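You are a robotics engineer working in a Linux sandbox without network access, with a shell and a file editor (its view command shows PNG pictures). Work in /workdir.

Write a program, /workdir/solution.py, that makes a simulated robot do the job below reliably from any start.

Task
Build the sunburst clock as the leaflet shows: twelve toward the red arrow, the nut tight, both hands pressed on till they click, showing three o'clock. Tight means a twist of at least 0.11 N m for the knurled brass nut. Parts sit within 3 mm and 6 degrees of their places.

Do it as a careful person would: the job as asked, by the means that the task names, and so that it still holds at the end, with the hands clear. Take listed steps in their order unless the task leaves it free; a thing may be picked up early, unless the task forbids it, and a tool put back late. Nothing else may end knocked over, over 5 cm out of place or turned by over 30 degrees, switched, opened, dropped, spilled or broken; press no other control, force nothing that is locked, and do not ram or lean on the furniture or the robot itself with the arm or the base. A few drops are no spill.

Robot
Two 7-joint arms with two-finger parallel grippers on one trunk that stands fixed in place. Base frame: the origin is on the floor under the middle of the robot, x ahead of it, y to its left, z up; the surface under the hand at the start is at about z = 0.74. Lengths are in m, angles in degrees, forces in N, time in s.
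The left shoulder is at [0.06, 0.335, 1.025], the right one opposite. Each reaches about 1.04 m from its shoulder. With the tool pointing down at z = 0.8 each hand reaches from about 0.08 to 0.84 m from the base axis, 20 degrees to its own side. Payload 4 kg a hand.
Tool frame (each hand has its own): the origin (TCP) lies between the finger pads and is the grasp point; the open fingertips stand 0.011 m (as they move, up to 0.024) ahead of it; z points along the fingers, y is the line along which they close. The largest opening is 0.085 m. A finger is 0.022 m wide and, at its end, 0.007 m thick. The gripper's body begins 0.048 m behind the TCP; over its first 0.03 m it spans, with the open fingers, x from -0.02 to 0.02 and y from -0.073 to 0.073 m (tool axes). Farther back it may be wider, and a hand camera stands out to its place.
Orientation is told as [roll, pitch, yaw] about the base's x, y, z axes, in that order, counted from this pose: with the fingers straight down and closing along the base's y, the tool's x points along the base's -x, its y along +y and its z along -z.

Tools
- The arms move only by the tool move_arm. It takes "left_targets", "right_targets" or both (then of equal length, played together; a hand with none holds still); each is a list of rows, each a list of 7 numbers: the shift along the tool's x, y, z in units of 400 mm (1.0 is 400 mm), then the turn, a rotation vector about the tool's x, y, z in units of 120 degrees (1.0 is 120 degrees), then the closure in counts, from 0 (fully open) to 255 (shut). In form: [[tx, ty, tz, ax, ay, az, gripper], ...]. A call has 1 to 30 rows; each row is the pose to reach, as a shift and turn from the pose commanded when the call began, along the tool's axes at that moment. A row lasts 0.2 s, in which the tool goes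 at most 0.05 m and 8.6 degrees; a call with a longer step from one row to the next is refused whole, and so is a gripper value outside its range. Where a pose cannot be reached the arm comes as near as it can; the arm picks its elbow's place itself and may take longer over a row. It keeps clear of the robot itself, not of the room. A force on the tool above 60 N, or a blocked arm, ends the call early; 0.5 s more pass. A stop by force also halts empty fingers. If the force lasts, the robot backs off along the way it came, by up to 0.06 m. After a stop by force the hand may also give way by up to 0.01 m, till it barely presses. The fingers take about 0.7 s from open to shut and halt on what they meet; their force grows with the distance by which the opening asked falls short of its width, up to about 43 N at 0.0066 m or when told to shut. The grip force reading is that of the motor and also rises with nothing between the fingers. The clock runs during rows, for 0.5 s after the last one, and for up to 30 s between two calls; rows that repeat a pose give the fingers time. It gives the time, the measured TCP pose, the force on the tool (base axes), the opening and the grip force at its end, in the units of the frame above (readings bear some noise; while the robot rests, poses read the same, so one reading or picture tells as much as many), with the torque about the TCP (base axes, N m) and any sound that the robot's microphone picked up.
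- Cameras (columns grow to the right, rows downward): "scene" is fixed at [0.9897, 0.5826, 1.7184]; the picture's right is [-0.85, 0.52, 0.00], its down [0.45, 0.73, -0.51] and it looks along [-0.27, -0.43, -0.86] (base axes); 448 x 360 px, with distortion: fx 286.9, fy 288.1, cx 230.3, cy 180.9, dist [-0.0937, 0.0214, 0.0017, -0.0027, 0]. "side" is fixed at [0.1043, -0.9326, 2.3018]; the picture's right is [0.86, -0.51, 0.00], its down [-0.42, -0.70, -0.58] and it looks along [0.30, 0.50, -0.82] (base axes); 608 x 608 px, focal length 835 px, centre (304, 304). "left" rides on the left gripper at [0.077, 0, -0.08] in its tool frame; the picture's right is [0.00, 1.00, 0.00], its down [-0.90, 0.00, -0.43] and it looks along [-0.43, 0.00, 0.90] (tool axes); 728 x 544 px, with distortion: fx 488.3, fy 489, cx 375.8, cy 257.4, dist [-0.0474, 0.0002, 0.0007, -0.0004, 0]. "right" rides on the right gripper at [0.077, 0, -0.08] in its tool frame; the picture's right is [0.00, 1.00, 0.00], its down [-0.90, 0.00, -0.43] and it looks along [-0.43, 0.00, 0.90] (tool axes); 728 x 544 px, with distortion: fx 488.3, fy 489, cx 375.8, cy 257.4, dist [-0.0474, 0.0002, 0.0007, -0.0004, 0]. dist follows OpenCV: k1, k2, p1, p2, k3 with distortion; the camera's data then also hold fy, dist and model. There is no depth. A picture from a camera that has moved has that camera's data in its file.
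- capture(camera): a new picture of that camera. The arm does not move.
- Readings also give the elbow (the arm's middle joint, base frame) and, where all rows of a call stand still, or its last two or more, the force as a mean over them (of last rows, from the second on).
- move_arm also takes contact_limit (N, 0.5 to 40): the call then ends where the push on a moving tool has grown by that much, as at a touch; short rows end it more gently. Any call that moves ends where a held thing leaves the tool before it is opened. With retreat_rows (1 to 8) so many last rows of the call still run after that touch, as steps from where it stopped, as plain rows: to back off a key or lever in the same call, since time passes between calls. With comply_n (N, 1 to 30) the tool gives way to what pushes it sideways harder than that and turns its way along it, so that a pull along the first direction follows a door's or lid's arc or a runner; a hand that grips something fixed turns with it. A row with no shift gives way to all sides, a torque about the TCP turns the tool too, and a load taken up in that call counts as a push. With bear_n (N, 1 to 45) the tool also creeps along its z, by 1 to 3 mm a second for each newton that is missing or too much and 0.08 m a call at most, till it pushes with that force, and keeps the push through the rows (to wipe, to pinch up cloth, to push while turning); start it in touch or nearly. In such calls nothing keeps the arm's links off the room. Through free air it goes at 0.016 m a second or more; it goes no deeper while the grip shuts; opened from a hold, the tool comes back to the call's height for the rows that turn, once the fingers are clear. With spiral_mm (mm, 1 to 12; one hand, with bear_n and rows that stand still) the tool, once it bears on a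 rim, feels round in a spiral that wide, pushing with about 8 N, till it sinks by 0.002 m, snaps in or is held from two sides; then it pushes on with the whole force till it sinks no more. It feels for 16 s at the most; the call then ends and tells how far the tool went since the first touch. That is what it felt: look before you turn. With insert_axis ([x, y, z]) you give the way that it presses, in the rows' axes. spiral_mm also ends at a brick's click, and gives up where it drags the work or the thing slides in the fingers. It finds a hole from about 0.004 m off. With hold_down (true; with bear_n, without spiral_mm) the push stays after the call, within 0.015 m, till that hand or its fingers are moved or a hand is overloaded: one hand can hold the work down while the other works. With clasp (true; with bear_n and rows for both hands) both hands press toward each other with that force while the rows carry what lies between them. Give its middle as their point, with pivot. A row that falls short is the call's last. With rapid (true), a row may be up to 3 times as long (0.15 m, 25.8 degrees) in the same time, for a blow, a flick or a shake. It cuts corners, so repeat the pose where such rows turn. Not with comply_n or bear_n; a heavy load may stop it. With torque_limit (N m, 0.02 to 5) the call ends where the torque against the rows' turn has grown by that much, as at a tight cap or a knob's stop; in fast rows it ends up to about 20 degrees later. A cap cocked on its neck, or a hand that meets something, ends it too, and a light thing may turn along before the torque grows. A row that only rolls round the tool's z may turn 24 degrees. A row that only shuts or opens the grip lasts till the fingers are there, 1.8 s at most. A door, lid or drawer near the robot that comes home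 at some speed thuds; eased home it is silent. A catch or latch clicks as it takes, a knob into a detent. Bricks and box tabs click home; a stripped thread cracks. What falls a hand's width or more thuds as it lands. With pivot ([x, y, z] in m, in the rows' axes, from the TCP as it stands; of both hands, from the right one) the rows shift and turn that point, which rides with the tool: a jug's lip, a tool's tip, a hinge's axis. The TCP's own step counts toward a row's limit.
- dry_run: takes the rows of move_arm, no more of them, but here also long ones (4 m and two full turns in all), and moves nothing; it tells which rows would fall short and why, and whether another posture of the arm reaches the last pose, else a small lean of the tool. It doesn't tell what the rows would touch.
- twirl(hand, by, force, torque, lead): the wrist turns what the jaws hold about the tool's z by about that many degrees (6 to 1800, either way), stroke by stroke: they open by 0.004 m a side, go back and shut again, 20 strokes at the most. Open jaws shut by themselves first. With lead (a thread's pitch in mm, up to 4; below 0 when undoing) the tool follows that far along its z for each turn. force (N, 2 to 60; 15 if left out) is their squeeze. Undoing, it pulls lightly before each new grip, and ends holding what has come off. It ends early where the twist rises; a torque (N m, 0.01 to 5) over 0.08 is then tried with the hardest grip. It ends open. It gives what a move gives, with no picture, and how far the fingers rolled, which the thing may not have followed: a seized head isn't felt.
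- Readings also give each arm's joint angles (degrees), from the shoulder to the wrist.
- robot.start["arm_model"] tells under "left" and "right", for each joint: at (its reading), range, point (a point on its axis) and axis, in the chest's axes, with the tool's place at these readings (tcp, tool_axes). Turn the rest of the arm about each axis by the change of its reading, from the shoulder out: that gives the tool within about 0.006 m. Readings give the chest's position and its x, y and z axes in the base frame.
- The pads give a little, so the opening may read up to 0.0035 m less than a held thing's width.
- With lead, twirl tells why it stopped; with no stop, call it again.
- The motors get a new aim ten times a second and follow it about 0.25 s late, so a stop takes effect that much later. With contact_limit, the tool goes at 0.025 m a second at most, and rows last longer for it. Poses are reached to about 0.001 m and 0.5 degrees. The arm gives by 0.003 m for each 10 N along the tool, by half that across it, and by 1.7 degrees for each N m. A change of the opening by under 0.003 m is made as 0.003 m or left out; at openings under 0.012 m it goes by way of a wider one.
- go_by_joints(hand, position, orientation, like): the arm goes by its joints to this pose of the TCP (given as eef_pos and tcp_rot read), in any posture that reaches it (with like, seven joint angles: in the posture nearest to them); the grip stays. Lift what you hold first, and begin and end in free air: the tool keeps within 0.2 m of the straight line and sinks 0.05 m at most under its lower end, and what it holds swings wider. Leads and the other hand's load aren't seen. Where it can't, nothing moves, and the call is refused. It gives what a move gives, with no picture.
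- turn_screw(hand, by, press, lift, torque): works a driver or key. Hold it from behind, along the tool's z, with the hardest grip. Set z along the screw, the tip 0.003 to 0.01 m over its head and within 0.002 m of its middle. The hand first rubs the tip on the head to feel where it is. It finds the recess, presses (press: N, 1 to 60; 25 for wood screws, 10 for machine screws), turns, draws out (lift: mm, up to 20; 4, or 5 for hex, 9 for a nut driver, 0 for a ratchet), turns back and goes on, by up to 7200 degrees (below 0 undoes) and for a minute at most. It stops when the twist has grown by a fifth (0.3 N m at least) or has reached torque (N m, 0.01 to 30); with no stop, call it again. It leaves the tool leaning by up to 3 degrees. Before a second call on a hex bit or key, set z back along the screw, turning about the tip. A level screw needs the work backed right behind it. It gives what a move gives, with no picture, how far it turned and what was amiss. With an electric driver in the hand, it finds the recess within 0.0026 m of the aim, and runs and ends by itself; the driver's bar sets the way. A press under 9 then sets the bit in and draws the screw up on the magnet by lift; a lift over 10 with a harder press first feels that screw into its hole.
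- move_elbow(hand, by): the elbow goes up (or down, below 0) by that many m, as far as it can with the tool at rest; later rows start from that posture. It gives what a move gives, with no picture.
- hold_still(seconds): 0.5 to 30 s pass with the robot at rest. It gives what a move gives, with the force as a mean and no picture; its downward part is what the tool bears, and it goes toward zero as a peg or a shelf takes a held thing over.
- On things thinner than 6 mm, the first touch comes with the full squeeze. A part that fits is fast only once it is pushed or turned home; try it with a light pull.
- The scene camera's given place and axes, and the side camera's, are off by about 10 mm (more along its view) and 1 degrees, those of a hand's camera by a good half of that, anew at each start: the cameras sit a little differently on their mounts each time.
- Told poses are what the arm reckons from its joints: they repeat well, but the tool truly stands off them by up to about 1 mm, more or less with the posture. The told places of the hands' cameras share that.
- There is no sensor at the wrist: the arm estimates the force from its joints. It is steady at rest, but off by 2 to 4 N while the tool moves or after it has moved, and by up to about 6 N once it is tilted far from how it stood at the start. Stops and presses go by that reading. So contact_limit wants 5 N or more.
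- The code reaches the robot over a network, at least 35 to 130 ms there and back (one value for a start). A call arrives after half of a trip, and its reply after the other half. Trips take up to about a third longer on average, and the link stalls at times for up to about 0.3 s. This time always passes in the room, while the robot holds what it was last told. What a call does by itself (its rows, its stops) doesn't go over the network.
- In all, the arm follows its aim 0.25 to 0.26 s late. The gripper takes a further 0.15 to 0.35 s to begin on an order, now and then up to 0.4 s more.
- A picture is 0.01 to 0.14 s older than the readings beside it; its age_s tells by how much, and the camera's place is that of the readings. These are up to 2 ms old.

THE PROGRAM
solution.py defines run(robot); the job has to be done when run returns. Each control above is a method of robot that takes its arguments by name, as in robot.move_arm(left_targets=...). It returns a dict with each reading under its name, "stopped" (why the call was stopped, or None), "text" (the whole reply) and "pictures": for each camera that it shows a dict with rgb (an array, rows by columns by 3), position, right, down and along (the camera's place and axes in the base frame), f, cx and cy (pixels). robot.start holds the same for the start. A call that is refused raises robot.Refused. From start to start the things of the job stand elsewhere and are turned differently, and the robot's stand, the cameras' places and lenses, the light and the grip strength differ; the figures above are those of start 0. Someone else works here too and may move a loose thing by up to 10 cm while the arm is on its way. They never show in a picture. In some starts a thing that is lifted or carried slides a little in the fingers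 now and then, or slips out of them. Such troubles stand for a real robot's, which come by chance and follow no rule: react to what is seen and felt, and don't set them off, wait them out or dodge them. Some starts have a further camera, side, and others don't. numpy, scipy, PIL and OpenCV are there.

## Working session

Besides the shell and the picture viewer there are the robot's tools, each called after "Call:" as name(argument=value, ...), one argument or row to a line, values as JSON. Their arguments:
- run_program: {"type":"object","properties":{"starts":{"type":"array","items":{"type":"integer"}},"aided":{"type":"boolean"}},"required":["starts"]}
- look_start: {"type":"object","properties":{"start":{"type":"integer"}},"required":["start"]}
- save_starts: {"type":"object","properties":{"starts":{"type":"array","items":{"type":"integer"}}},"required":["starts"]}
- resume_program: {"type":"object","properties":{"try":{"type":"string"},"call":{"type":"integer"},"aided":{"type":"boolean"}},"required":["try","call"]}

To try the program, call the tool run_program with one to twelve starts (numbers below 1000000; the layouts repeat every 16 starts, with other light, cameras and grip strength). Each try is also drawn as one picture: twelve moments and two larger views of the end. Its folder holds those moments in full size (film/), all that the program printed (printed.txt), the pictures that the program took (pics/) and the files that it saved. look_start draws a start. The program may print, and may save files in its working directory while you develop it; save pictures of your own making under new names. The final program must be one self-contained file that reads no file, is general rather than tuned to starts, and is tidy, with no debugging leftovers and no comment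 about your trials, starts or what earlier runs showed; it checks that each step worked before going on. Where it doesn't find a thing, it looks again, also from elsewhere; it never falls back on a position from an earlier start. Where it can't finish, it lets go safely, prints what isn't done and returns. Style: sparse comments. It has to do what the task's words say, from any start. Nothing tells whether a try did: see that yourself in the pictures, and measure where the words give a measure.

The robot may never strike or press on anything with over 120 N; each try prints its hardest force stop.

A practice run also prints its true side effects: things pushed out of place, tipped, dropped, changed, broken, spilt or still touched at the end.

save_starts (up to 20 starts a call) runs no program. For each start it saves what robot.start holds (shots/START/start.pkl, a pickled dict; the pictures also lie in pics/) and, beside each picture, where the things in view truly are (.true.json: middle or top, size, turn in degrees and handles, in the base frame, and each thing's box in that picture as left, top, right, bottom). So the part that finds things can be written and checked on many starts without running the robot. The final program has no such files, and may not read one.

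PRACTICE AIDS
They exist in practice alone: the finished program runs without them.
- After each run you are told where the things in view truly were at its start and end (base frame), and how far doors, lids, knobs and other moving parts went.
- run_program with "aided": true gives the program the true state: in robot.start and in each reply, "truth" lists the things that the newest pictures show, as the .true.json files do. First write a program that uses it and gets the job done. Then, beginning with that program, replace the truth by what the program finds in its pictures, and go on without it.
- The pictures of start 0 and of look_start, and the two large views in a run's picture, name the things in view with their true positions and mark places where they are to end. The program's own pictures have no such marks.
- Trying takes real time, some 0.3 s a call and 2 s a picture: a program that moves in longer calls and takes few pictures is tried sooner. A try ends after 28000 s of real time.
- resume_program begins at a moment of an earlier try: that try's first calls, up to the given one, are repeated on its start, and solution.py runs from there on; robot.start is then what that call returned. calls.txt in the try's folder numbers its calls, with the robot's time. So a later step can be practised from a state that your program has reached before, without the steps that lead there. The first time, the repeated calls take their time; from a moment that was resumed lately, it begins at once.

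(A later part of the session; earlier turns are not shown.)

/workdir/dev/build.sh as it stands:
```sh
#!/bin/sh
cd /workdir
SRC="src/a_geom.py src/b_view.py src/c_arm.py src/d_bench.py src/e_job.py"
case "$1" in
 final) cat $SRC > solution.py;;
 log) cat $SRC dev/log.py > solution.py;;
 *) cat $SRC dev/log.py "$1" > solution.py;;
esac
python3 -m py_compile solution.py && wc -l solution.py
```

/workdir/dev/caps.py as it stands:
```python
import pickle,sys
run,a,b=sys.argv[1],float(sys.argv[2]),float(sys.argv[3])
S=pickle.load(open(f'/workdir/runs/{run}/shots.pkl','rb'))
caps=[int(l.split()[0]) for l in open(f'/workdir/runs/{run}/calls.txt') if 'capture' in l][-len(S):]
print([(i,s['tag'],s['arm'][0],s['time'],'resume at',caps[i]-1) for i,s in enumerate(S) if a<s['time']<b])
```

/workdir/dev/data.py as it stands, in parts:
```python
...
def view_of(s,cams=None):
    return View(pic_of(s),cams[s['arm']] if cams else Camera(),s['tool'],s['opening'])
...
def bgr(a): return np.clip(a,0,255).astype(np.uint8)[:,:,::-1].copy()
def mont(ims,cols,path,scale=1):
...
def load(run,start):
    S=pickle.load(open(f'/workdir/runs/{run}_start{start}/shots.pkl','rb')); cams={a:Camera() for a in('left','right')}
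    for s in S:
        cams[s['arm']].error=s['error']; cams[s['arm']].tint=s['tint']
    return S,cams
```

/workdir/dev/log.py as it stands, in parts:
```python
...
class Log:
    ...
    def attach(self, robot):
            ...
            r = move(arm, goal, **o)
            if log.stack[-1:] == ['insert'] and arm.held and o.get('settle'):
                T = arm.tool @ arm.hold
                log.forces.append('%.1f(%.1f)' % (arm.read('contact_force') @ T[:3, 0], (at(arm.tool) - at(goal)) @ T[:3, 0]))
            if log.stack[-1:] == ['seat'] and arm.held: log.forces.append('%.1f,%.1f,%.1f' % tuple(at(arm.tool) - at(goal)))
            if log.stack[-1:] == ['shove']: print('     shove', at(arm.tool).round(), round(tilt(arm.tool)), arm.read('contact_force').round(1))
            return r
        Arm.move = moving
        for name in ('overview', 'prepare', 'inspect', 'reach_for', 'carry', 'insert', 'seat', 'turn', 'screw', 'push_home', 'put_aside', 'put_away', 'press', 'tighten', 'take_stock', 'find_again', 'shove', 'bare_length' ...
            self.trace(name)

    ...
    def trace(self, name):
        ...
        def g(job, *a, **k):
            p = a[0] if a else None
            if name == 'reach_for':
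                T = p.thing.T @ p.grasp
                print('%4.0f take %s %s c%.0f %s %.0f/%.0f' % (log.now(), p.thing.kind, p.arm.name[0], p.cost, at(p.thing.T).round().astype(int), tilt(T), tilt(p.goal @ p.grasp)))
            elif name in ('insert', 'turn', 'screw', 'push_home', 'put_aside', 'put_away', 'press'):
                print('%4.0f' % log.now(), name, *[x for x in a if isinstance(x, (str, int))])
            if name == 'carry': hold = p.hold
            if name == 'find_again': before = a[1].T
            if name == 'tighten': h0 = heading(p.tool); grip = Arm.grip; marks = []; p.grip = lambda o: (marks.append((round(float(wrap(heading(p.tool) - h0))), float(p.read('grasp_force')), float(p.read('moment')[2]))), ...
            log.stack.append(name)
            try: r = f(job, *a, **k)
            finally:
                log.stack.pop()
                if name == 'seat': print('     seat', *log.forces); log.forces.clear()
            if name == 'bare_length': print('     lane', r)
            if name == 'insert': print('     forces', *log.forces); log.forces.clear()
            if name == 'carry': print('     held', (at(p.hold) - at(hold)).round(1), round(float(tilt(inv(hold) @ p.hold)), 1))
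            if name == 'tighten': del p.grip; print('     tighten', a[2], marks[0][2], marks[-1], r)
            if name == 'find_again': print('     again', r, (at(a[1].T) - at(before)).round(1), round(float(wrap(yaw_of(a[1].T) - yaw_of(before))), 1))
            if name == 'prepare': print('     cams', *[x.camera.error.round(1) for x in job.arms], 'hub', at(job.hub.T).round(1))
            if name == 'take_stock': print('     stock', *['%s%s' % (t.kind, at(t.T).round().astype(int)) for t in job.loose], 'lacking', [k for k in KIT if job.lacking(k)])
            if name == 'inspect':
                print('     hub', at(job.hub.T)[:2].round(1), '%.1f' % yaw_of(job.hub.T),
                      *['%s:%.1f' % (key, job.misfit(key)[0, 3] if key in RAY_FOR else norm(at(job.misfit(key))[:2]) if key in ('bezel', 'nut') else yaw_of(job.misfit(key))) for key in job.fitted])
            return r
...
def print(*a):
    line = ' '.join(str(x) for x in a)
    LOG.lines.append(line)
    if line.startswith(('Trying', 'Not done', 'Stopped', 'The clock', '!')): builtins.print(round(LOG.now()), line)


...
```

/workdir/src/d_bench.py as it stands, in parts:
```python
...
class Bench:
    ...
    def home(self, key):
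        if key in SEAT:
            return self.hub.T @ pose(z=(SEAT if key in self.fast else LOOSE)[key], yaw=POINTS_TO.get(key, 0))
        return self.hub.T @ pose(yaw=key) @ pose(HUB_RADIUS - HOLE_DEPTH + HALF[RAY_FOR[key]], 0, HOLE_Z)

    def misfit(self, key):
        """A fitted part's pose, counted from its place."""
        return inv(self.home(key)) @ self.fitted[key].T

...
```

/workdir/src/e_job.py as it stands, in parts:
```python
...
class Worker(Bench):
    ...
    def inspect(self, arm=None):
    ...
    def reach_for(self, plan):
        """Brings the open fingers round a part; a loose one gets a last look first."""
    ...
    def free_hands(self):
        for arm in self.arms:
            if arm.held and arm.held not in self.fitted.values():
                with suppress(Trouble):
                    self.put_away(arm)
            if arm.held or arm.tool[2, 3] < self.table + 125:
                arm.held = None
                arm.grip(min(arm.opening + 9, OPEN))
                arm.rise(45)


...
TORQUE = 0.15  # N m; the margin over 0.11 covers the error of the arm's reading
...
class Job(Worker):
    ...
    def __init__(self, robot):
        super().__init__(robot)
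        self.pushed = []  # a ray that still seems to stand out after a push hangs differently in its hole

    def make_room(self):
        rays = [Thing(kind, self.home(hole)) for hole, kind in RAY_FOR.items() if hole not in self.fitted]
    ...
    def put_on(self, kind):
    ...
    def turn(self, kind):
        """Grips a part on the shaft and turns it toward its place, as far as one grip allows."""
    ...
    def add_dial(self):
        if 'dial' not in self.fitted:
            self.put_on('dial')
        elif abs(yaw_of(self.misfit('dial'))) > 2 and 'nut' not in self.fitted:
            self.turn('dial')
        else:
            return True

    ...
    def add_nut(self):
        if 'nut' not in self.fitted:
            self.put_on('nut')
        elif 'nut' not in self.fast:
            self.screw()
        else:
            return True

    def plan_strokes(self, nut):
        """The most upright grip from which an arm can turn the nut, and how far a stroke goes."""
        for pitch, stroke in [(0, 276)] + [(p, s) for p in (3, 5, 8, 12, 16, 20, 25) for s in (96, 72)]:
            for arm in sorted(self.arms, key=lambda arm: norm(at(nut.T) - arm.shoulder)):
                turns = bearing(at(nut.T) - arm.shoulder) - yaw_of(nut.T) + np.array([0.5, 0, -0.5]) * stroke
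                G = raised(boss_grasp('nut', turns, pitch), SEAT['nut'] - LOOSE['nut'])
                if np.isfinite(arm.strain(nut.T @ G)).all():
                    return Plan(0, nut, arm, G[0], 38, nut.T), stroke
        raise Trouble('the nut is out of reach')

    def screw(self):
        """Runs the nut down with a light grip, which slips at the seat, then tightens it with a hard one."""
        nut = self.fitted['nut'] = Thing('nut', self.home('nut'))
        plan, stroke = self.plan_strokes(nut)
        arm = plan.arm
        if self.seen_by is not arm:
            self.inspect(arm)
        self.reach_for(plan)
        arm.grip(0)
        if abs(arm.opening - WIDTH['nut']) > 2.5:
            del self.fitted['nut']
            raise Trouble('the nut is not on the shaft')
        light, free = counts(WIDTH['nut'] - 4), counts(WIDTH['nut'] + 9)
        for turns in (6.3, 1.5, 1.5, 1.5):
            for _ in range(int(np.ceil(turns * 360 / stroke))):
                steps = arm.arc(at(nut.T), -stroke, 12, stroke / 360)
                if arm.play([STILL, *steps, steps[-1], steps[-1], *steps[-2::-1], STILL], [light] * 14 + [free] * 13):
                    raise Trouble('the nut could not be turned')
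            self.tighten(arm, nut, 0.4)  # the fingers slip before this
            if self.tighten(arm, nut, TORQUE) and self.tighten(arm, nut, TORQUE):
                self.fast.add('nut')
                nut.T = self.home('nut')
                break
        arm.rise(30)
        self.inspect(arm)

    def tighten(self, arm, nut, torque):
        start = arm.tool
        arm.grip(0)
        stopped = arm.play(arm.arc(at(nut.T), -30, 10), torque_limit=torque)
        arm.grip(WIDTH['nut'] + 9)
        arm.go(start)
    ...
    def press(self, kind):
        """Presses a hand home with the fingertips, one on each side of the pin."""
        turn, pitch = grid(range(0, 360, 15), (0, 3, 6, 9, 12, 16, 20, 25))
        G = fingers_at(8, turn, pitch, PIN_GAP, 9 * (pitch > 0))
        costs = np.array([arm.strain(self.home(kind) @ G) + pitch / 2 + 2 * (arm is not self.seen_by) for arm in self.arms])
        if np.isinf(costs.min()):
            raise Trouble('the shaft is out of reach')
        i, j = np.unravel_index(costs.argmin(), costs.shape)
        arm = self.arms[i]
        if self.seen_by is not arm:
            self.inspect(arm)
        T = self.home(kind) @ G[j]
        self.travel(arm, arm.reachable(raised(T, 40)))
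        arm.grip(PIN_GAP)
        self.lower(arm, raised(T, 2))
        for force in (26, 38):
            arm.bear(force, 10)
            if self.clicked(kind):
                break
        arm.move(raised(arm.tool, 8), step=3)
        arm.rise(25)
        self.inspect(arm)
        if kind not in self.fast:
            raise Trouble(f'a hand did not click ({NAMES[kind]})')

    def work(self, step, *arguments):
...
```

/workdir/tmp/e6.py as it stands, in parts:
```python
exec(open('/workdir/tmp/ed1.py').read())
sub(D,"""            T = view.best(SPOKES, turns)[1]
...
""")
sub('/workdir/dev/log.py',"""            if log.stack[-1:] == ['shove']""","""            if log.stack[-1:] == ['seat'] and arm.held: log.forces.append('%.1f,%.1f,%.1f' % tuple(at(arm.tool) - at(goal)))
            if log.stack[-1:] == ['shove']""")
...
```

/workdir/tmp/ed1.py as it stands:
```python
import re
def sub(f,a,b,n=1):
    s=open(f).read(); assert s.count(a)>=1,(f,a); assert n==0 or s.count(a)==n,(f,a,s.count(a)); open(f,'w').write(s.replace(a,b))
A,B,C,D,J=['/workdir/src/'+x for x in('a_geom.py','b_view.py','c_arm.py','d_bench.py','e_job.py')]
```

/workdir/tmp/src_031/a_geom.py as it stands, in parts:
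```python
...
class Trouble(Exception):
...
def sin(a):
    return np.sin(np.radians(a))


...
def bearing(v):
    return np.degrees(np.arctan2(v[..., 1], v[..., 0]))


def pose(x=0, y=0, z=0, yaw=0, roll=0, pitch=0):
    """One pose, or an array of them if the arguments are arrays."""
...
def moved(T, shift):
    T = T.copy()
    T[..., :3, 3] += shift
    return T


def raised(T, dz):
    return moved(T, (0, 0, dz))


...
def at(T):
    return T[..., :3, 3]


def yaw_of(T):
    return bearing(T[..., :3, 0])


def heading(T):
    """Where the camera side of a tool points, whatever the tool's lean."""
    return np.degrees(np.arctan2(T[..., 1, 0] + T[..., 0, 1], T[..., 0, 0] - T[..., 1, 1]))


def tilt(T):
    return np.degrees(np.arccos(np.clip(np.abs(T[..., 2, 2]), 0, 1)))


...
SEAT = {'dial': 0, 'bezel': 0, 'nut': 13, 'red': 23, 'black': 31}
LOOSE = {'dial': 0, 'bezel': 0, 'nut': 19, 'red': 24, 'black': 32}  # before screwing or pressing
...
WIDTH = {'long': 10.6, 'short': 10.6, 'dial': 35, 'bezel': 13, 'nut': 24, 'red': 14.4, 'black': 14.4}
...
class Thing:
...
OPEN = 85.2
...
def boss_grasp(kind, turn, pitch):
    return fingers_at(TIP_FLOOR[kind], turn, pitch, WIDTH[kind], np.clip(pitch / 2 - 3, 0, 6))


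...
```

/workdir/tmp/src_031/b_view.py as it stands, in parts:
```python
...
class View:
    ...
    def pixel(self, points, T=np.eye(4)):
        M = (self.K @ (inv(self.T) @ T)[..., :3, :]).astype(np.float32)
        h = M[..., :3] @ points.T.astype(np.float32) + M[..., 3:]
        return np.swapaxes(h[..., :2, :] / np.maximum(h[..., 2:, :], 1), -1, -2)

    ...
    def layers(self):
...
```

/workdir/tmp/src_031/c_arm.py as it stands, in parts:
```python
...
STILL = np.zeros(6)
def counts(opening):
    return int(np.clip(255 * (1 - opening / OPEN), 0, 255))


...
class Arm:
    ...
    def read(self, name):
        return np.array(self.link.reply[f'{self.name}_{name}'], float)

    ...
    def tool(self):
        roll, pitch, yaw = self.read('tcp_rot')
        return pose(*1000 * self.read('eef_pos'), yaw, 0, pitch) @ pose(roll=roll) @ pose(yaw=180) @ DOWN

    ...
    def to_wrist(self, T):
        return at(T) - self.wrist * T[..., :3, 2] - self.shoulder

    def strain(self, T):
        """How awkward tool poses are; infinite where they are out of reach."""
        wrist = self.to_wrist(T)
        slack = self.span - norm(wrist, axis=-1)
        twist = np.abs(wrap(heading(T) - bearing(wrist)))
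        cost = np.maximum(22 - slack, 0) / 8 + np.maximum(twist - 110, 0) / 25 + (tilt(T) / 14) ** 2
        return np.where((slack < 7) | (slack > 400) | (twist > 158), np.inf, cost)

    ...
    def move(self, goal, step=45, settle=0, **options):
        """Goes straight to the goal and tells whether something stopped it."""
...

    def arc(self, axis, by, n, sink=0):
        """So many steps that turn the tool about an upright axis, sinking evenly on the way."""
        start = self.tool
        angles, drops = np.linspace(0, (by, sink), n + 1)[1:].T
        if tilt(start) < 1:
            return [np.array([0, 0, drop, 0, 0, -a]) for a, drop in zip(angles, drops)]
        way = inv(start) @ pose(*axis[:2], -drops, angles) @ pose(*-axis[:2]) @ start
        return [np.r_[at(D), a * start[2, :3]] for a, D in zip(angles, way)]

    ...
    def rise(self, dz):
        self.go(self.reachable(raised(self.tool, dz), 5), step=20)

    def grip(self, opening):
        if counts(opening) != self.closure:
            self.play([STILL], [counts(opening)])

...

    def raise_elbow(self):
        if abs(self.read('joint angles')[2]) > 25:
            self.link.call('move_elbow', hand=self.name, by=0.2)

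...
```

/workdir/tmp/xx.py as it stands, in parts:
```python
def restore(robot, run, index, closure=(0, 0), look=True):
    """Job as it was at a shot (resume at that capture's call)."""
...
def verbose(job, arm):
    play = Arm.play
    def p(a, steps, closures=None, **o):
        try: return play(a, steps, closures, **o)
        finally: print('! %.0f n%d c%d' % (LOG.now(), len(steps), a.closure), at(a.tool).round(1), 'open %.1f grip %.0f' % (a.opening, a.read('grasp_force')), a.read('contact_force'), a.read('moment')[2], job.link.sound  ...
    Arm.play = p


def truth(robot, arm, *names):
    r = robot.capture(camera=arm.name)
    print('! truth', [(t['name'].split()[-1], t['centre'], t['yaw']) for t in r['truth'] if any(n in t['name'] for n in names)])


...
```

```bash
cd /workdir; cat > tmp/e7.py <<'E'
exec(open('/workdir/tmp/ed1.py').read())
sub(C,'''    def arc(self, axis, by, n, sink=0):
        """So many steps that turn the tool about an upright axis, sinking evenly on the way."""
        start = self.tool
        angles, drops = np.linspace(0, (by, sink), n + 1)[1:].T
        if tilt(start) < 1:
            return [np.array([0, 0, drop, 0, 0, -a]) for a, drop in zip(angles, drops)]
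        way = inv(start) @ pose(*axis[:2], -drops, angles) @ pose(*-axis[:2]) @ start
''','''    def arc(self, axis, by, n):
        """So many steps that turn the tool about an upright axis."""
        start = self.tool
        angles = np.linspace(0, by, n + 1)[1:]
        if tilt(start) < 1:
            return [np.array([0, 0, 0, 0, 0, -a]) for a in angles]
        way = inv(start) @ pose(*axis[:2], 0, angles) @ pose(*-axis[:2]) @ start
''')
sub(C,'''    def raise_elbow(self):
''','''    def ease_off(self):
        """Takes back the push that stays after bearing, without lifting."""
        start = self.tool
        for _ in range(5):
            force = self.read('contact_force')[2]
            if force < 5 or self.tool[2, 3] > start[2, 3] + 1:
                break
            self.move(raised(self.tool, 0.55 * force), step=4, settle=1)

    def raise_elbow(self):
''')
sub(J,'''        elif abs(yaw_of(self.misfit('dial'))) > 2 and 'nut' not in self.fitted:
            self.turn('dial')
''','''        elif abs(yaw_of(self.misfit('dial'))) > 2 and 'nut' not in self.fitted:
            self.turn('dial')
''')
sub(J,'''        if 'nut' not in self.fitted:
            self.put_on('nut')
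        elif 'nut' not in self.fast:
''','''        askew = abs(yaw_of(self.misfit('dial'))) > 4 and 'red' not in self.fitted
        if 'nut' not in self.fitted:
            self.put_on('nut')
        elif askew and 'nut' in self.fast:
            self.loosen()
        elif askew:
            self.turn('dial')
        elif 'nut' not in self.fast:
''')
sub(J,"G = raised(boss_grasp('nut', turns, pitch), SEAT['nut'] - LOOSE['nut'])","G = raised(boss_grasp('nut', turns, pitch), 1.5)  # clear of the dial, which would turn along")
sub(J,'''    def screw(self):
        """Runs the nut down with a light grip, which slips at the seat, then tightens it with a hard one."""
        nut = self.fitted['nut'] = Thing('nut', self.home('nut'))
        plan, stroke = self.plan_strokes(nut)
        arm = plan.arm
        if self.seen_by is not arm:
            self.inspect(arm)
        self.reach_for(plan)
        arm.grip(0)
        if abs(arm.opening - WIDTH['nut']) > 2.5:
            del self.fitted['nut']
            raise Trouble('the nut is not on the shaft')
        light, free = counts(WIDTH['nut'] - 4), counts(WIDTH['nut'] + 9)
        for turns in (6.3, 1.5, 1.5, 1.5):
            for _ in range(int(np.ceil(turns * 360 / stroke))):
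                steps = arm.arc(at(nut.T), -stroke, 12, stroke / 360)
                if arm.play([STILL, *steps, steps[-1], steps[-1], *steps[-2::-1], STILL], [light] * 14 + [free] * 13):
                    raise Trouble('the nut could not be turned')
            self.tighten(arm, nut, 0.4)  # the fingers slip before this
            if self.tighten(arm, nut, TORQUE) and self.tighten(arm, nut, TORQUE):
                self.fast.add('nut')
                nut.T = self.home('nut')
                break
        arm.rise(30)
        self.inspect(arm)

    def tighten(self, arm, nut, torque):
        start = arm.tool
        arm.grip(0)
        stopped = arm.play(arm.arc(at(nut.T), -30, 10), torque_limit=torque)
''','''    def grip_nut(self):
        """Takes hold of the nut with the fingertips at the height of its seat; tells the arm and its stroke."""
        nut = self.fitted['nut']
        nut.T = self.hub.T @ pose(z=SEAT['nut'])
        plan, stroke = self.plan_strokes(nut)
        if self.seen_by is not plan.arm:
            self.inspect(plan.arm)
        self.reach_for(plan)
        plan.arm.grip(0)
        if abs(plan.arm.opening - WIDTH['nut']) > 2.5:
            del self.fitted['nut']
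            raise Trouble('the nut is not on the shaft')
        return plan.arm, stroke

    def screw(self):
        """Runs the nut down with a light grip, which slips at the seat, then tightens it with a hard one."""
        arm, stroke = self.grip_nut()
        light, free = counts(WIDTH['nut'] - 4), counts(WIDTH['nut'] + 9)
        for turns in (self.thread, 1.5, 1.5, 1.5):
            for _ in range(int(np.ceil(turns * 360 / stroke))):
                steps = arm.arc(at(self.hub.T), -stroke, 12)
                if arm.play([STILL, *steps, steps[-1], steps[-1], *steps[-2::-1], STILL], [light] * 14 + [free] * 13):
                    raise Trouble('the nut could not be turned')
            self.twist(arm, -30, 0.4)  # the fingers slip before this
            if self.twist(arm, -30, TORQUE) and self.twist(arm, -30, TORQUE):
                self.fast.add('nut')
                break
        arm.rise(30)
        self.inspect(arm)

    def loosen(self):
        arm, _ = self.grip_nut()
        for _ in range(4):
            self.twist(arm, 30, 0.6)
        self.fast.discard('nut')
        self.thread = 0.7
        arm.rise(30)
        self.inspect(arm)

    def twist(self, arm, by, torque):
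        """One stroke with the hardest grip; tells whether the nut withstood that torque."""
        start = arm.tool
        arm.grip(0)
        stopped = arm.play(arm.arc(at(self.hub.T), by, 10), torque_limit=torque)
''')
sub(J,'''        self.pushed = []  # a ray that still seems to stand out after a push hangs differently in its hole
''','''        self.pushed = []   # a ray that still seems to stand out after a push hangs differently in its hole
        self.thread = 6.3  # turns that are sure to bring the nut down
''')
sub(J,'''        costs = np.array([arm.strain(self.home(kind) @ G) + pitch / 2 + 2 * (arm is not self.seen_by) for arm in self.arms])
''','''        poses = self.home(kind) @ G
        # A loaded arm creeps outward, so the gap between the fingertips should run that way.
        costs = np.array([arm.strain(poses) + pitch / 2 + 2 * (arm is not self.seen_by)
                          + 3 * np.abs(sin(heading(poses) - bearing(arm.to_wrist(poses)))) for arm in self.arms])
''')
sub(J,'''        arm.move(raised(arm.tool, 8), step=3)
        arm.rise(25)
''','''        arm.ease_off()
        arm.grip(30)  # once they touch the pin, the fingers shut on it
        arm.rise(25)
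''')
sub(J,'''                arm.held = None
                arm.grip(min(arm.opening + 9, OPEN))
''','''                arm.held = None
                arm.ease_off()
                arm.grip(np.clip(arm.opening + 9, 20, OPEN))
''')
L='/workdir/dev/log.py'
s=open(L).read().replace("'tighten'","'twist'").replace("'press', 'twist'","'press', 'loosen', 'twist'").replace("'turn', 'screw', 'push_home', 'put_aside', 'put_away', 'press'):","'turn', 'screw', 'loosen', 'push_home', 'put_aside', 'put_away', 'press'):"); open(L,'w').write(s)
E
python3 tmp/e7.py; cat > tmp/x4.py <<'E'


def experiment(robot):
    job, arm = restore(robot, '034_start132', 56)
    truth(robot, arm, 'dial', 'nut', 'hub')
    job.work(job.add_nut)
    truth(robot, arm, 'dial', 'nut', 'hub')
    press = job.press
    def p(kind):
        play = Arm.play; verbose(job, arm); inspect = job.inspect
        def i(a): Arm.play = play; job.inspect = inspect; inspect(a)
        job.inspect = i; press(kind)
    job.press = p
    job.work(job.add_hand, 'red')
E
cat dev/restore.py tmp/x4.py > tmp/xx.py; dev/build.sh tmp/xx.py
```

```text
1689 solution.py
```

Call:
resume_program(
  try="034_start132",
  call=368,
  aided=true,
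)

```text
start 132: the program ran to its end; ended at 917 s after 130 calls; force stops 0; side effects: none; picture: runs/039_start132/film.png
truly, at the start (base frame, m): long gold ray middle [0.601, 0.449, 0.758], turned -83.0 degrees; long gold ray middle [0.607, 0.397, 0.758], turned -83.0 degrees; long gold ray middle [0.613, 0.345, 0.758], turned -83.0 degrees; long gold ray middle [0.619, 0.294, 0.758], turned -83.0 degrees; short brown ray middle [0.639, -0.096, 0.758], turned -90.0 degrees; short brown ray middle [0.64, -0.148, 0.758], turned -90.0 degrees; short brown ray middle [0.64, -0.2, 0.758], turned -90.0 degrees; short brown ray middle [0.641, -0.252, 0.758], turned -90.0 degrees; clock dial middle [0.77, 0.407, 0.747], turned -146.0 degrees; plaited bezel middle [0.795, -0.12, 0.746], turned 36.0 degrees; knurled brass nut middle [0.501, 0.431, 0.744], turned 129.0 degrees; short red hand middle [0.576, 0.097, 0.744], turned -15.0 degrees; long black hand middle [0.767, -0.309, 0.744], turned -1.0 degrees; ray rest middle [0.607, 0.371, 0.749], turned -83.0 degrees; ray rest middle [0.638, -0.174, 0.749], turned -90.0 degrees; clock hub middle [0.695, 0.15, 0.778], turned -90.0 degrees
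truly, at the end (base frame, m): long gold ray middle [0.694, 0.249, 0.764], turned 0.0 degrees; long gold ray middle [0.697, 0.051, 0.766], turned -179.0 degrees; long gold ray middle [0.596, 0.148, 0.765], turned 91.0 degrees; long gold ray middle [0.795, 0.151, 0.766], turned -87.0 degrees; short brown ray middle [0.756, 0.091, 0.765], turned -134.0 degrees; short brown ray middle [0.637, 0.089, 0.765], turned 135.0 degrees; short brown ray middle [0.754, 0.209, 0.766], turned -46.0 degrees; short brown ray middle [0.634, 0.21, 0.766], turned 48.0 degrees; clock dial middle [0.695, 0.15, 0.784], turned -89.0 degrees; plaited bezel middle [0.696, 0.15, 0.784], turned 76.0 degrees; knurled brass nut middle [0.696, 0.149, 0.795], turned 104.0 degrees; short red hand middle [0.696, 0.136, 0.805], turned -89.0 degrees; long black hand middle [0.767, -0.309, 0.744], turned -1.0 degrees; clock hub middle [0.696, 0.149, 0.778], turned -90.0 degrees; ray rest middle [0.607, 0.372, 0.749], turned -83.0 degrees; ray rest middle [0.637, -0.17, 0.749], turned -89.0 degrees
706 ! truth [('dial', [0.695, 0.15, 0.784], -80.0), ('nut', [0.695, 0.15, 0.795], 107.0), ('hub', [0.695, 0.15, 0.778], -89.0)]
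818 ! truth [('dial', [0.695, 0.15, 0.784], -89.0), ('nut', [0.696, 0.15, 0.795], 104.0), ('hub', [0.696, 0.15, 0.778], -89.0)]
832 Trying again: the grip missed (short red hand)
900 ! 900 n4 c0 [695.  149.1 873.5] open 84.8 grip 0 [-2.1  0.5  0.1] 0.01 
901 ! 901 n1 c232 [695.7 149.1 873.6] open 8.1 grip 0 [-2.1  0.5  1.3] -0.07 
902 ! 902 n1 c232 [694.5 150.  863.5] open 8.1 grip 0 [-2.4  0.9  2.3] -0.02 
904 ! 904 n4 c232 [695.2 149.7 843.9] open 8.1 grip 0 [-2.4  0.5  1.6] 0.09 
905 ! 905 n2 c232 [695.1 149.1 836.2] open 8.1 grip 0 [-2.  -0.5  0.4] 0.19 
907 ! 907 n10 c232 [696.1 148.8 832.5] open 8.3 grip 0 [-11.4   3.   25.9] 0.08 snap
909 ! 909 n5 c232 [696.2 148.8 832.8] open 8.1 grip 0 [-4.9  1.5  8.1] 0.07 
910 ! 910 n3 c232 [696.1 148.8 832.8] open 8.1 grip 0 [-2.7  0.9  3. ] 0.08 
912 ! 912 n1 c165 [695.5 149.  831.5] open 29.9 grip 0 [-1.5  0.   0.2] 0.03 
913 ! 913 n2 c165 [695.4 149.  856.8] open 29.9 grip 0 [-2.8  0.8 -0.9] -0.09
```

```bash
cd /workdir; for f in 022_start7 025_start103; do grep -v shot runs/$f/log.txt | grep -B4 -A6 "slipped" | cut -c1-230 | sed 's/ 0:.*dial:/ dial:/;s/stopped in row//'; echo; done; for f in 022_start5 031_start130; do grep -v shot runs/$f/log.txt | grep -B3 -A3 -E "slid in|met some" | cut -c1-160; echo; done; grep -h "held \[" runs/025*/log.txt runs/031*/log.txt runs/034*/log.txt | awk '{x=$2; gsub(/\[/,"",x); if (x=="") x=$3; if (x>1.5||x<-1.5) print x}' | tr '\n' ' '
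```

```text
  held dial [ 0.4 -0.1  0.8] tilt 0 0.4 yaw -0.1
 440 take bezel r c0 [ 760 -410  740] 0/0
  held bezel [0.8 0.8 0.3] tilt 1 0.0 yaw -5.7
 477 take nut l c0 [748 478 740] 0/0
Trying again: a part slipped from the fingers (nut)
 517 take nut l c0 [741 419 740] 0/0
  held nut [-0.7 -0.3  0.3] tilt 0 0.1 yaw -0.2
 550 screw
 550 take nut l c0 [696  50 797] 0/0
  tighten -1 [ 0.02  0.26 -0.09] 20.7 True
  tighten -25 [0.1 0.1 0. ] 21.2 True

right joints allow a turn about the tool's z of: [80.0, -310.0]
chest position: [-0.0001, 0.0, 1.0249]
chest axes: [[1.0, 0.0, 0.0], [0.0, 1.0, 0.0], [0.0, 0.0, 1.0]]
 4 (right hand): the held thing left the tool; the commanded pose is now the measured one
Trying again: a part slipped from the fingers (bezel)
     hub [696.7  48.7] -1.2 dial:-0.7
     stock long rest[590 315 740] short rest[ 589 -251  740] bezel[ 759 -411  740] nut[749 477 740] red[ 663 -160  740] black[ 800 -104  740] lacking []
 584 take bezel r c0 [ 759 -411  740] 0/0
     again True [0.4 1.1 0. ] 0.0
     held [0. 0. 0.] 0.0
      623  4 (right hand): the force on the tool changed by as much as was asked; the commanded pose now l []

 351 take short r c32 [ 595 -287  758] 5/11
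  held short [21.1  0.2 -1.7] tilt 157 9.8 yaw 11.1
! slid short [21.1  0.2 -1.7] 157
Trying again: a ray met something in front of its hole
  held short [  9.2   0.3 -10.5] tilt 127 9.8 yaw 5.0
! slid short [  9.2   0.3 -10.5] 127
 408 insert 135

     hub [696.2  49.9] 0.6 0:-3.5 180:-1.4 -90:-2.3 90:-3.0 45:0.4 -135:-1.0 -45:-2.7 135:0.4 dial:0.7 bezel:0.6 nut:0.0
 732 take red r c16 [868  -6 740] 30/30
     again True [-0.3  2.1  0. ] 0.3
Trying again: a part slid in the fingers (short red hand)
 749 put_away
     hub [696.5  49.6] 0.6 0:-3.3 180:-1.3 -90:-2.2 90:-3.0 45:0.4 -135:-1.0 -45:-2.6 135:0.4 dial:0.6 bezel:0.6 nut:0.0
     stock long rest[605 338 740] short rest[ 555 -294  740] red[ 736 -185  740] black[ 780 -276  740] lacking []

-0.4 -0.5 -0.3 -0.4 -0.1 -0.4 -0.3 -0.5 -0.2 -0.2 -0.2 -0.8 -1.4 -0.1 -0.2 -0.2 -0.1 -0.2 -0.2 -1.3 -0. -0.2 -0.3 2. -0.3 -0.5 -0.3 -0.7 -0.4 -0.5 -0.6 -0.1 -0.2 -0.9 -0.4 -0.3 -0.2 -0.2 -0.1 -0.1 -0.4 -0. -0.1 -0.1 -0.4 -0.7 -0. -0.1 -0.2 -0.3 -0.4 -0.2 -0.2 4.6 -0. -1.1 -0.9 -0.1 -0.3 -0.8 -0.3 -0.3 -0.1 -0.2 -1. -0. -0.2 -0.7 -0.1 -0.3 -0.1 -0.5 -0.2 -0.4 -0.6 -0.5 -1.2 -0.3 -0.9 -0.5 -0.6 -0. -0.2 -0.3 2.7 -0.5 -0. -0.8 -0.9 -0.1 -0. -0.1 -0.6 -0.2 -0.4 -0.5 -1. -0.6 -0.2 -0.2 -0.7 -0.1 -0.4 -0.5 -0.1 -0.2 -0. -0.1 -0.2 
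```

```bash
cd /workdir; cat > tmp/x5.py <<'E'


def experiment(robot):
    job, arm = restore(robot, '034_start132', 56)
    job.fitted['dial'].T = job.home('dial')
    drops = {'red': [(32, 18, 0)], 'black': [(-25, -30, 0)]}
    carry = job.carry
    def c(arm, goal):
        kind = arm.held.kind
        if drops.get(kind) and norm((at(goal) - at(job.hub.T))[:2]) < 5:
            carry(arm, moved(goal, drops[kind].pop(0)))
            arm.grip(30); arm.held = None
            truth(robot, arm, kind)
            raise Trouble('dropped')
        carry(arm, goal)
    job.carry = c
    job.work(job.add_hand, 'red')
    job.work(job.add_hand, 'black')
E
cat dev/restore.py tmp/x5.py > tmp/xx.py; dev/build.sh tmp/xx.py
```

```text
1693 solution.py
```

Call:
resume_program(
  try="034_start132",
  call=368,
  aided=true,
)

```text
start 132: the program ran to its end; ended at 1076 s after 203 calls; force stops 0; side effects: none; picture: runs/040_start132/film.png
truly, at the start (base frame, m): long gold ray middle [0.601, 0.449, 0.758], turned -83.0 degrees; long gold ray middle [0.607, 0.397, 0.758], turned -83.0 degrees; long gold ray middle [0.613, 0.345, 0.758], turned -83.0 degrees; long gold ray middle [0.619, 0.294, 0.758], turned -83.0 degrees; short brown ray middle [0.639, -0.096, 0.758], turned -90.0 degrees; short brown ray middle [0.64, -0.148, 0.758], turned -90.0 degrees; short brown ray middle [0.64, -0.2, 0.758], turned -90.0 degrees; short brown ray middle [0.641, -0.252, 0.758], turned -90.0 degrees; clock dial middle [0.77, 0.407, 0.747], turned -146.0 degrees; plaited bezel middle [0.795, -0.12, 0.746], turned 36.0 degrees; knurled brass nut middle [0.501, 0.431, 0.744], turned 129.0 degrees; short red hand middle [0.576, 0.097, 0.744], turned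 -15.0 degrees; long black hand middle [0.767, -0.309, 0.744], turned -1.0 degrees; ray rest middle [0.607, 0.371, 0.749], turned -83.0 degrees; ray rest middle [0.638, -0.174, 0.749], turned -90.0 degrees; clock hub middle [0.695, 0.15, 0.778], turned -90.0 degrees
truly, at the end (base frame, m): long gold ray middle [0.694, 0.249, 0.764], turned 0.0 degrees; long gold ray middle [0.697, 0.051, 0.766], turned -179.0 degrees; long gold ray middle [0.596, 0.147, 0.765], turned 92.0 degrees; long gold ray middle [0.794, 0.151, 0.766], turned -88.0 degrees; short brown ray middle [0.755, 0.092, 0.765], turned -134.0 degrees; short brown ray middle [0.637, 0.089, 0.765], turned 136.0 degrees; short brown ray middle [0.754, 0.209, 0.766], turned -46.0 degrees; short brown ray middle [0.633, 0.209, 0.766], turned 49.0 degrees; clock dial middle [0.695, 0.15, 0.784], turned -80.0 degrees; plaited bezel middle [0.695, 0.149, 0.784], turned 76.0 degrees; knurled brass nut middle [0.696, 0.15, 0.795], turned 107.0 degrees; short red hand middle [0.696, 0.136, 0.805], turned -87.0 degrees; long black hand middle [0.689, 0.104, 0.79], turned -27.0 degrees; clock hub middle [0.696, 0.15, 0.778], turned -89.0 degrees; ray rest middle [0.607, 0.372, 0.749], turned -83.0 degrees; ray rest middle [0.637, -0.17, 0.749], turned -89.0 degrees
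727 ! truth [('hand', [0.723, 0.158, 0.786], -98.0)]
727 Trying again: dropped
839 Trying again: the grip missed (long black hand)
896 ! truth [('hand', [0.689, 0.104, 0.79], -27.0)]
896 Trying again: dropped
948 Trying again: a part is not where it was (long black hand)
988 Trying again: a part is not where it was (long black hand)
1076 ! crash aceback (most recent call last):
  File "solution.py", line 1638, in run
    (globals().get('experiment') or _run)(robot)
    ~~~~~~~~~~~~~~~~~~~~~~~~~~~~~~~~~~~~~^^^^^^^
  File "solution.py", line 1693, in experiment
    job.work(job.add_hand, 'black')
    ~~~~~~~~^^^^^^^^^^^^^^^^^^^^^^^
  File "solution.py", line 1476, in work
    if step(*arguments):
       ~~~~^^^^^^^^^^^^
  File "solution.py", line 1428, in add_hand
    self.put_on(kind)
    ~~~~~~~~~~~^^^^^^
  File "solution.py", line 1283, in put_on
    self.take(plan)
    ~~~~~~~~~^^^^^^
  File "solution.py", line 1058, in take
    T = self.reach_for(plan)
  File "solution.py", line 1600, in g
    try: r = f(job, *a, **k)
             ~^^^^^^^^^^^^^^
  File "solution.py", line 1039, in reach_for
    raise Trouble(f'a part is not where it was ({NAMES[thing.kind]})')
<run_path>.Trouble: a part is not where it was (long black hand)
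```

```bash
cd /workdir; grep -v shot runs/040_start132/log.txt | grep -E "stock|take|again|Trying" | cut -c1-150 | head -40; cat > tmp/c8.py <<'E'
exec(open('/workdir/dev/data.py').read())
S,cams=load('040',132)
print([(i,s['tag'],s['time']) for i,s in enumerate(S) if s['time']>895][:12])
ims=[]
for s in S:
    if 896<s['time']<950:
        v=view_of(s,cams); c=v.pixel(np.array([[689,104,790.]]))[0]; x,y=int(c[0]),int(c[1])
        if 50<x<680 and 50<y<500:
            for im in (bgr(v.rgb),v.layers['dark']*5,np.uint8(v.layers['ink']*2.5)):
                ims.append(cv2.resize(cv2.copyMakeBorder(im,100,100,100,100,0)[y+20:y+180,x+20:x+180],None,fx=1.5,fy=1.5))
mont(ims[:9],3,'tmp/c8.png')
E
python3 tmp/c8.py
```

```text
 706 take red l c3 [562 101 740] 0/0
     again True [0.3 0.1 0. ] -0.3
Trying again: dropped
     stock long rest[606 371 740] short rest[ 637 -170  740] red[722 150 781] black[ 766 -331  740] lacking []
 751 take red l c25 [722 150 781] 12/12
     again True [ 2.1 21.4  0. ] 167.9
 768 take red l c8 [725 171 781] 0/0
     again True [ 0.2 -0.4  0. ] 0.0
 826 take black r c12 [ 766 -331  740] 22/22
     again True [ 1.  -0.1  0. ] -0.4
Trying again: the grip missed (long black hand)
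     stock long rest[606 371 740] short rest[ 637 -170  740] black[ 839 -392  740] lacking []
 870 take black r c18 [ 839 -392  740] 30/30
     again True [ 1.1 -1.   0. ] -0.4
Trying again: dropped
     stock long rest[606 377 740] short rest[ 637 -170  740] black[665 120 781] lacking []
 939 take black l c14 [665 120 781] 18/18
     again False [0. 0. 0.] 0.0
     again False [0. 0. 0.] 0.0
Trying again: a part is not where it was (long black hand)
     stock long rest[606 371 740] short rest[ 636 -170  740] black[ 700 -590  740] lacking []
 976 take black r c9 [ 700 -590  740] 18/18
     again False [0. 0. 0.] 0.0
     again False [0. 0. 0.] 0.0
Trying again: a part is not where it was (long black hand)
     stock long rest[607 372 740] short rest[ 636 -170  740] lacking ['black']
     stock long rest[606 372 740] short rest[ 635 -169  740] black[475 153 740] lacking []
1064 take black l c3 [475 153 740] 0/0
     again False [0. 0. 0.] 0.0
     again False [0. 0. 0.] 0.0
    self.take(plan)
  File "solution.py", line 1058, in take
[(21, 'inspect', 902.8), (22, 'overview', 912.0), (23, 'overview', 914.9), (24, 'overview', 922.8), (25, 'overview', 925.7), (26, 'inspect', 939.3), (27, 'reach_for', 944.4), (28, 'reach_for', 947.9), (29, 'inspect', 951.4), (30, 'overview', 954.7), (31, 'overview', 957.8), (32, 'overview', 965.8)]
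```

View /workdir/tmp/c8.png

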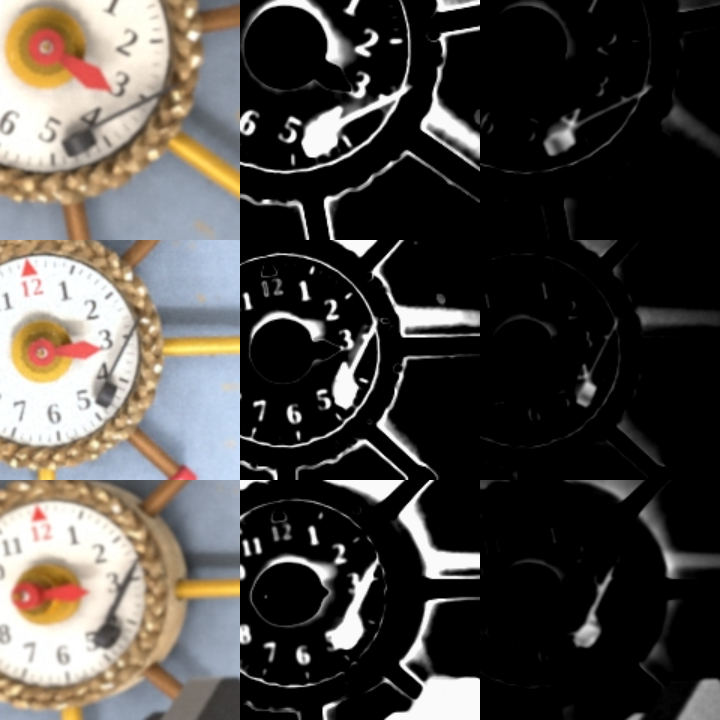

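```bash
cd /workdir; dev/build.sh log
cat > dev/brief.sh <<'E'
#!/bin/sh
# usage: brief.sh run
for d in /workdir/runs/$1_start*; do echo "== ${d##*start} $(grep -c 'first touch' $d/log.txt) spirals, $(grep -c push_home $d/log.txt) pushes, $(grep -c put_aside $d/log.txt) aside, $(grep -c ' turn ' $d/log.txt) turns, $(grep -c loosen $d/log.txt) loosen, $(grep -c thud $d/log.txt) thuds, twist $(grep twist $d/log.txt | awk '{printf "%s%s ", $4, substr($NF,1,1)}') $(tail -1 $d/log.txt)"; done
E
chmod +x dev/brief.sh
```

```text
1642 solution.py
```

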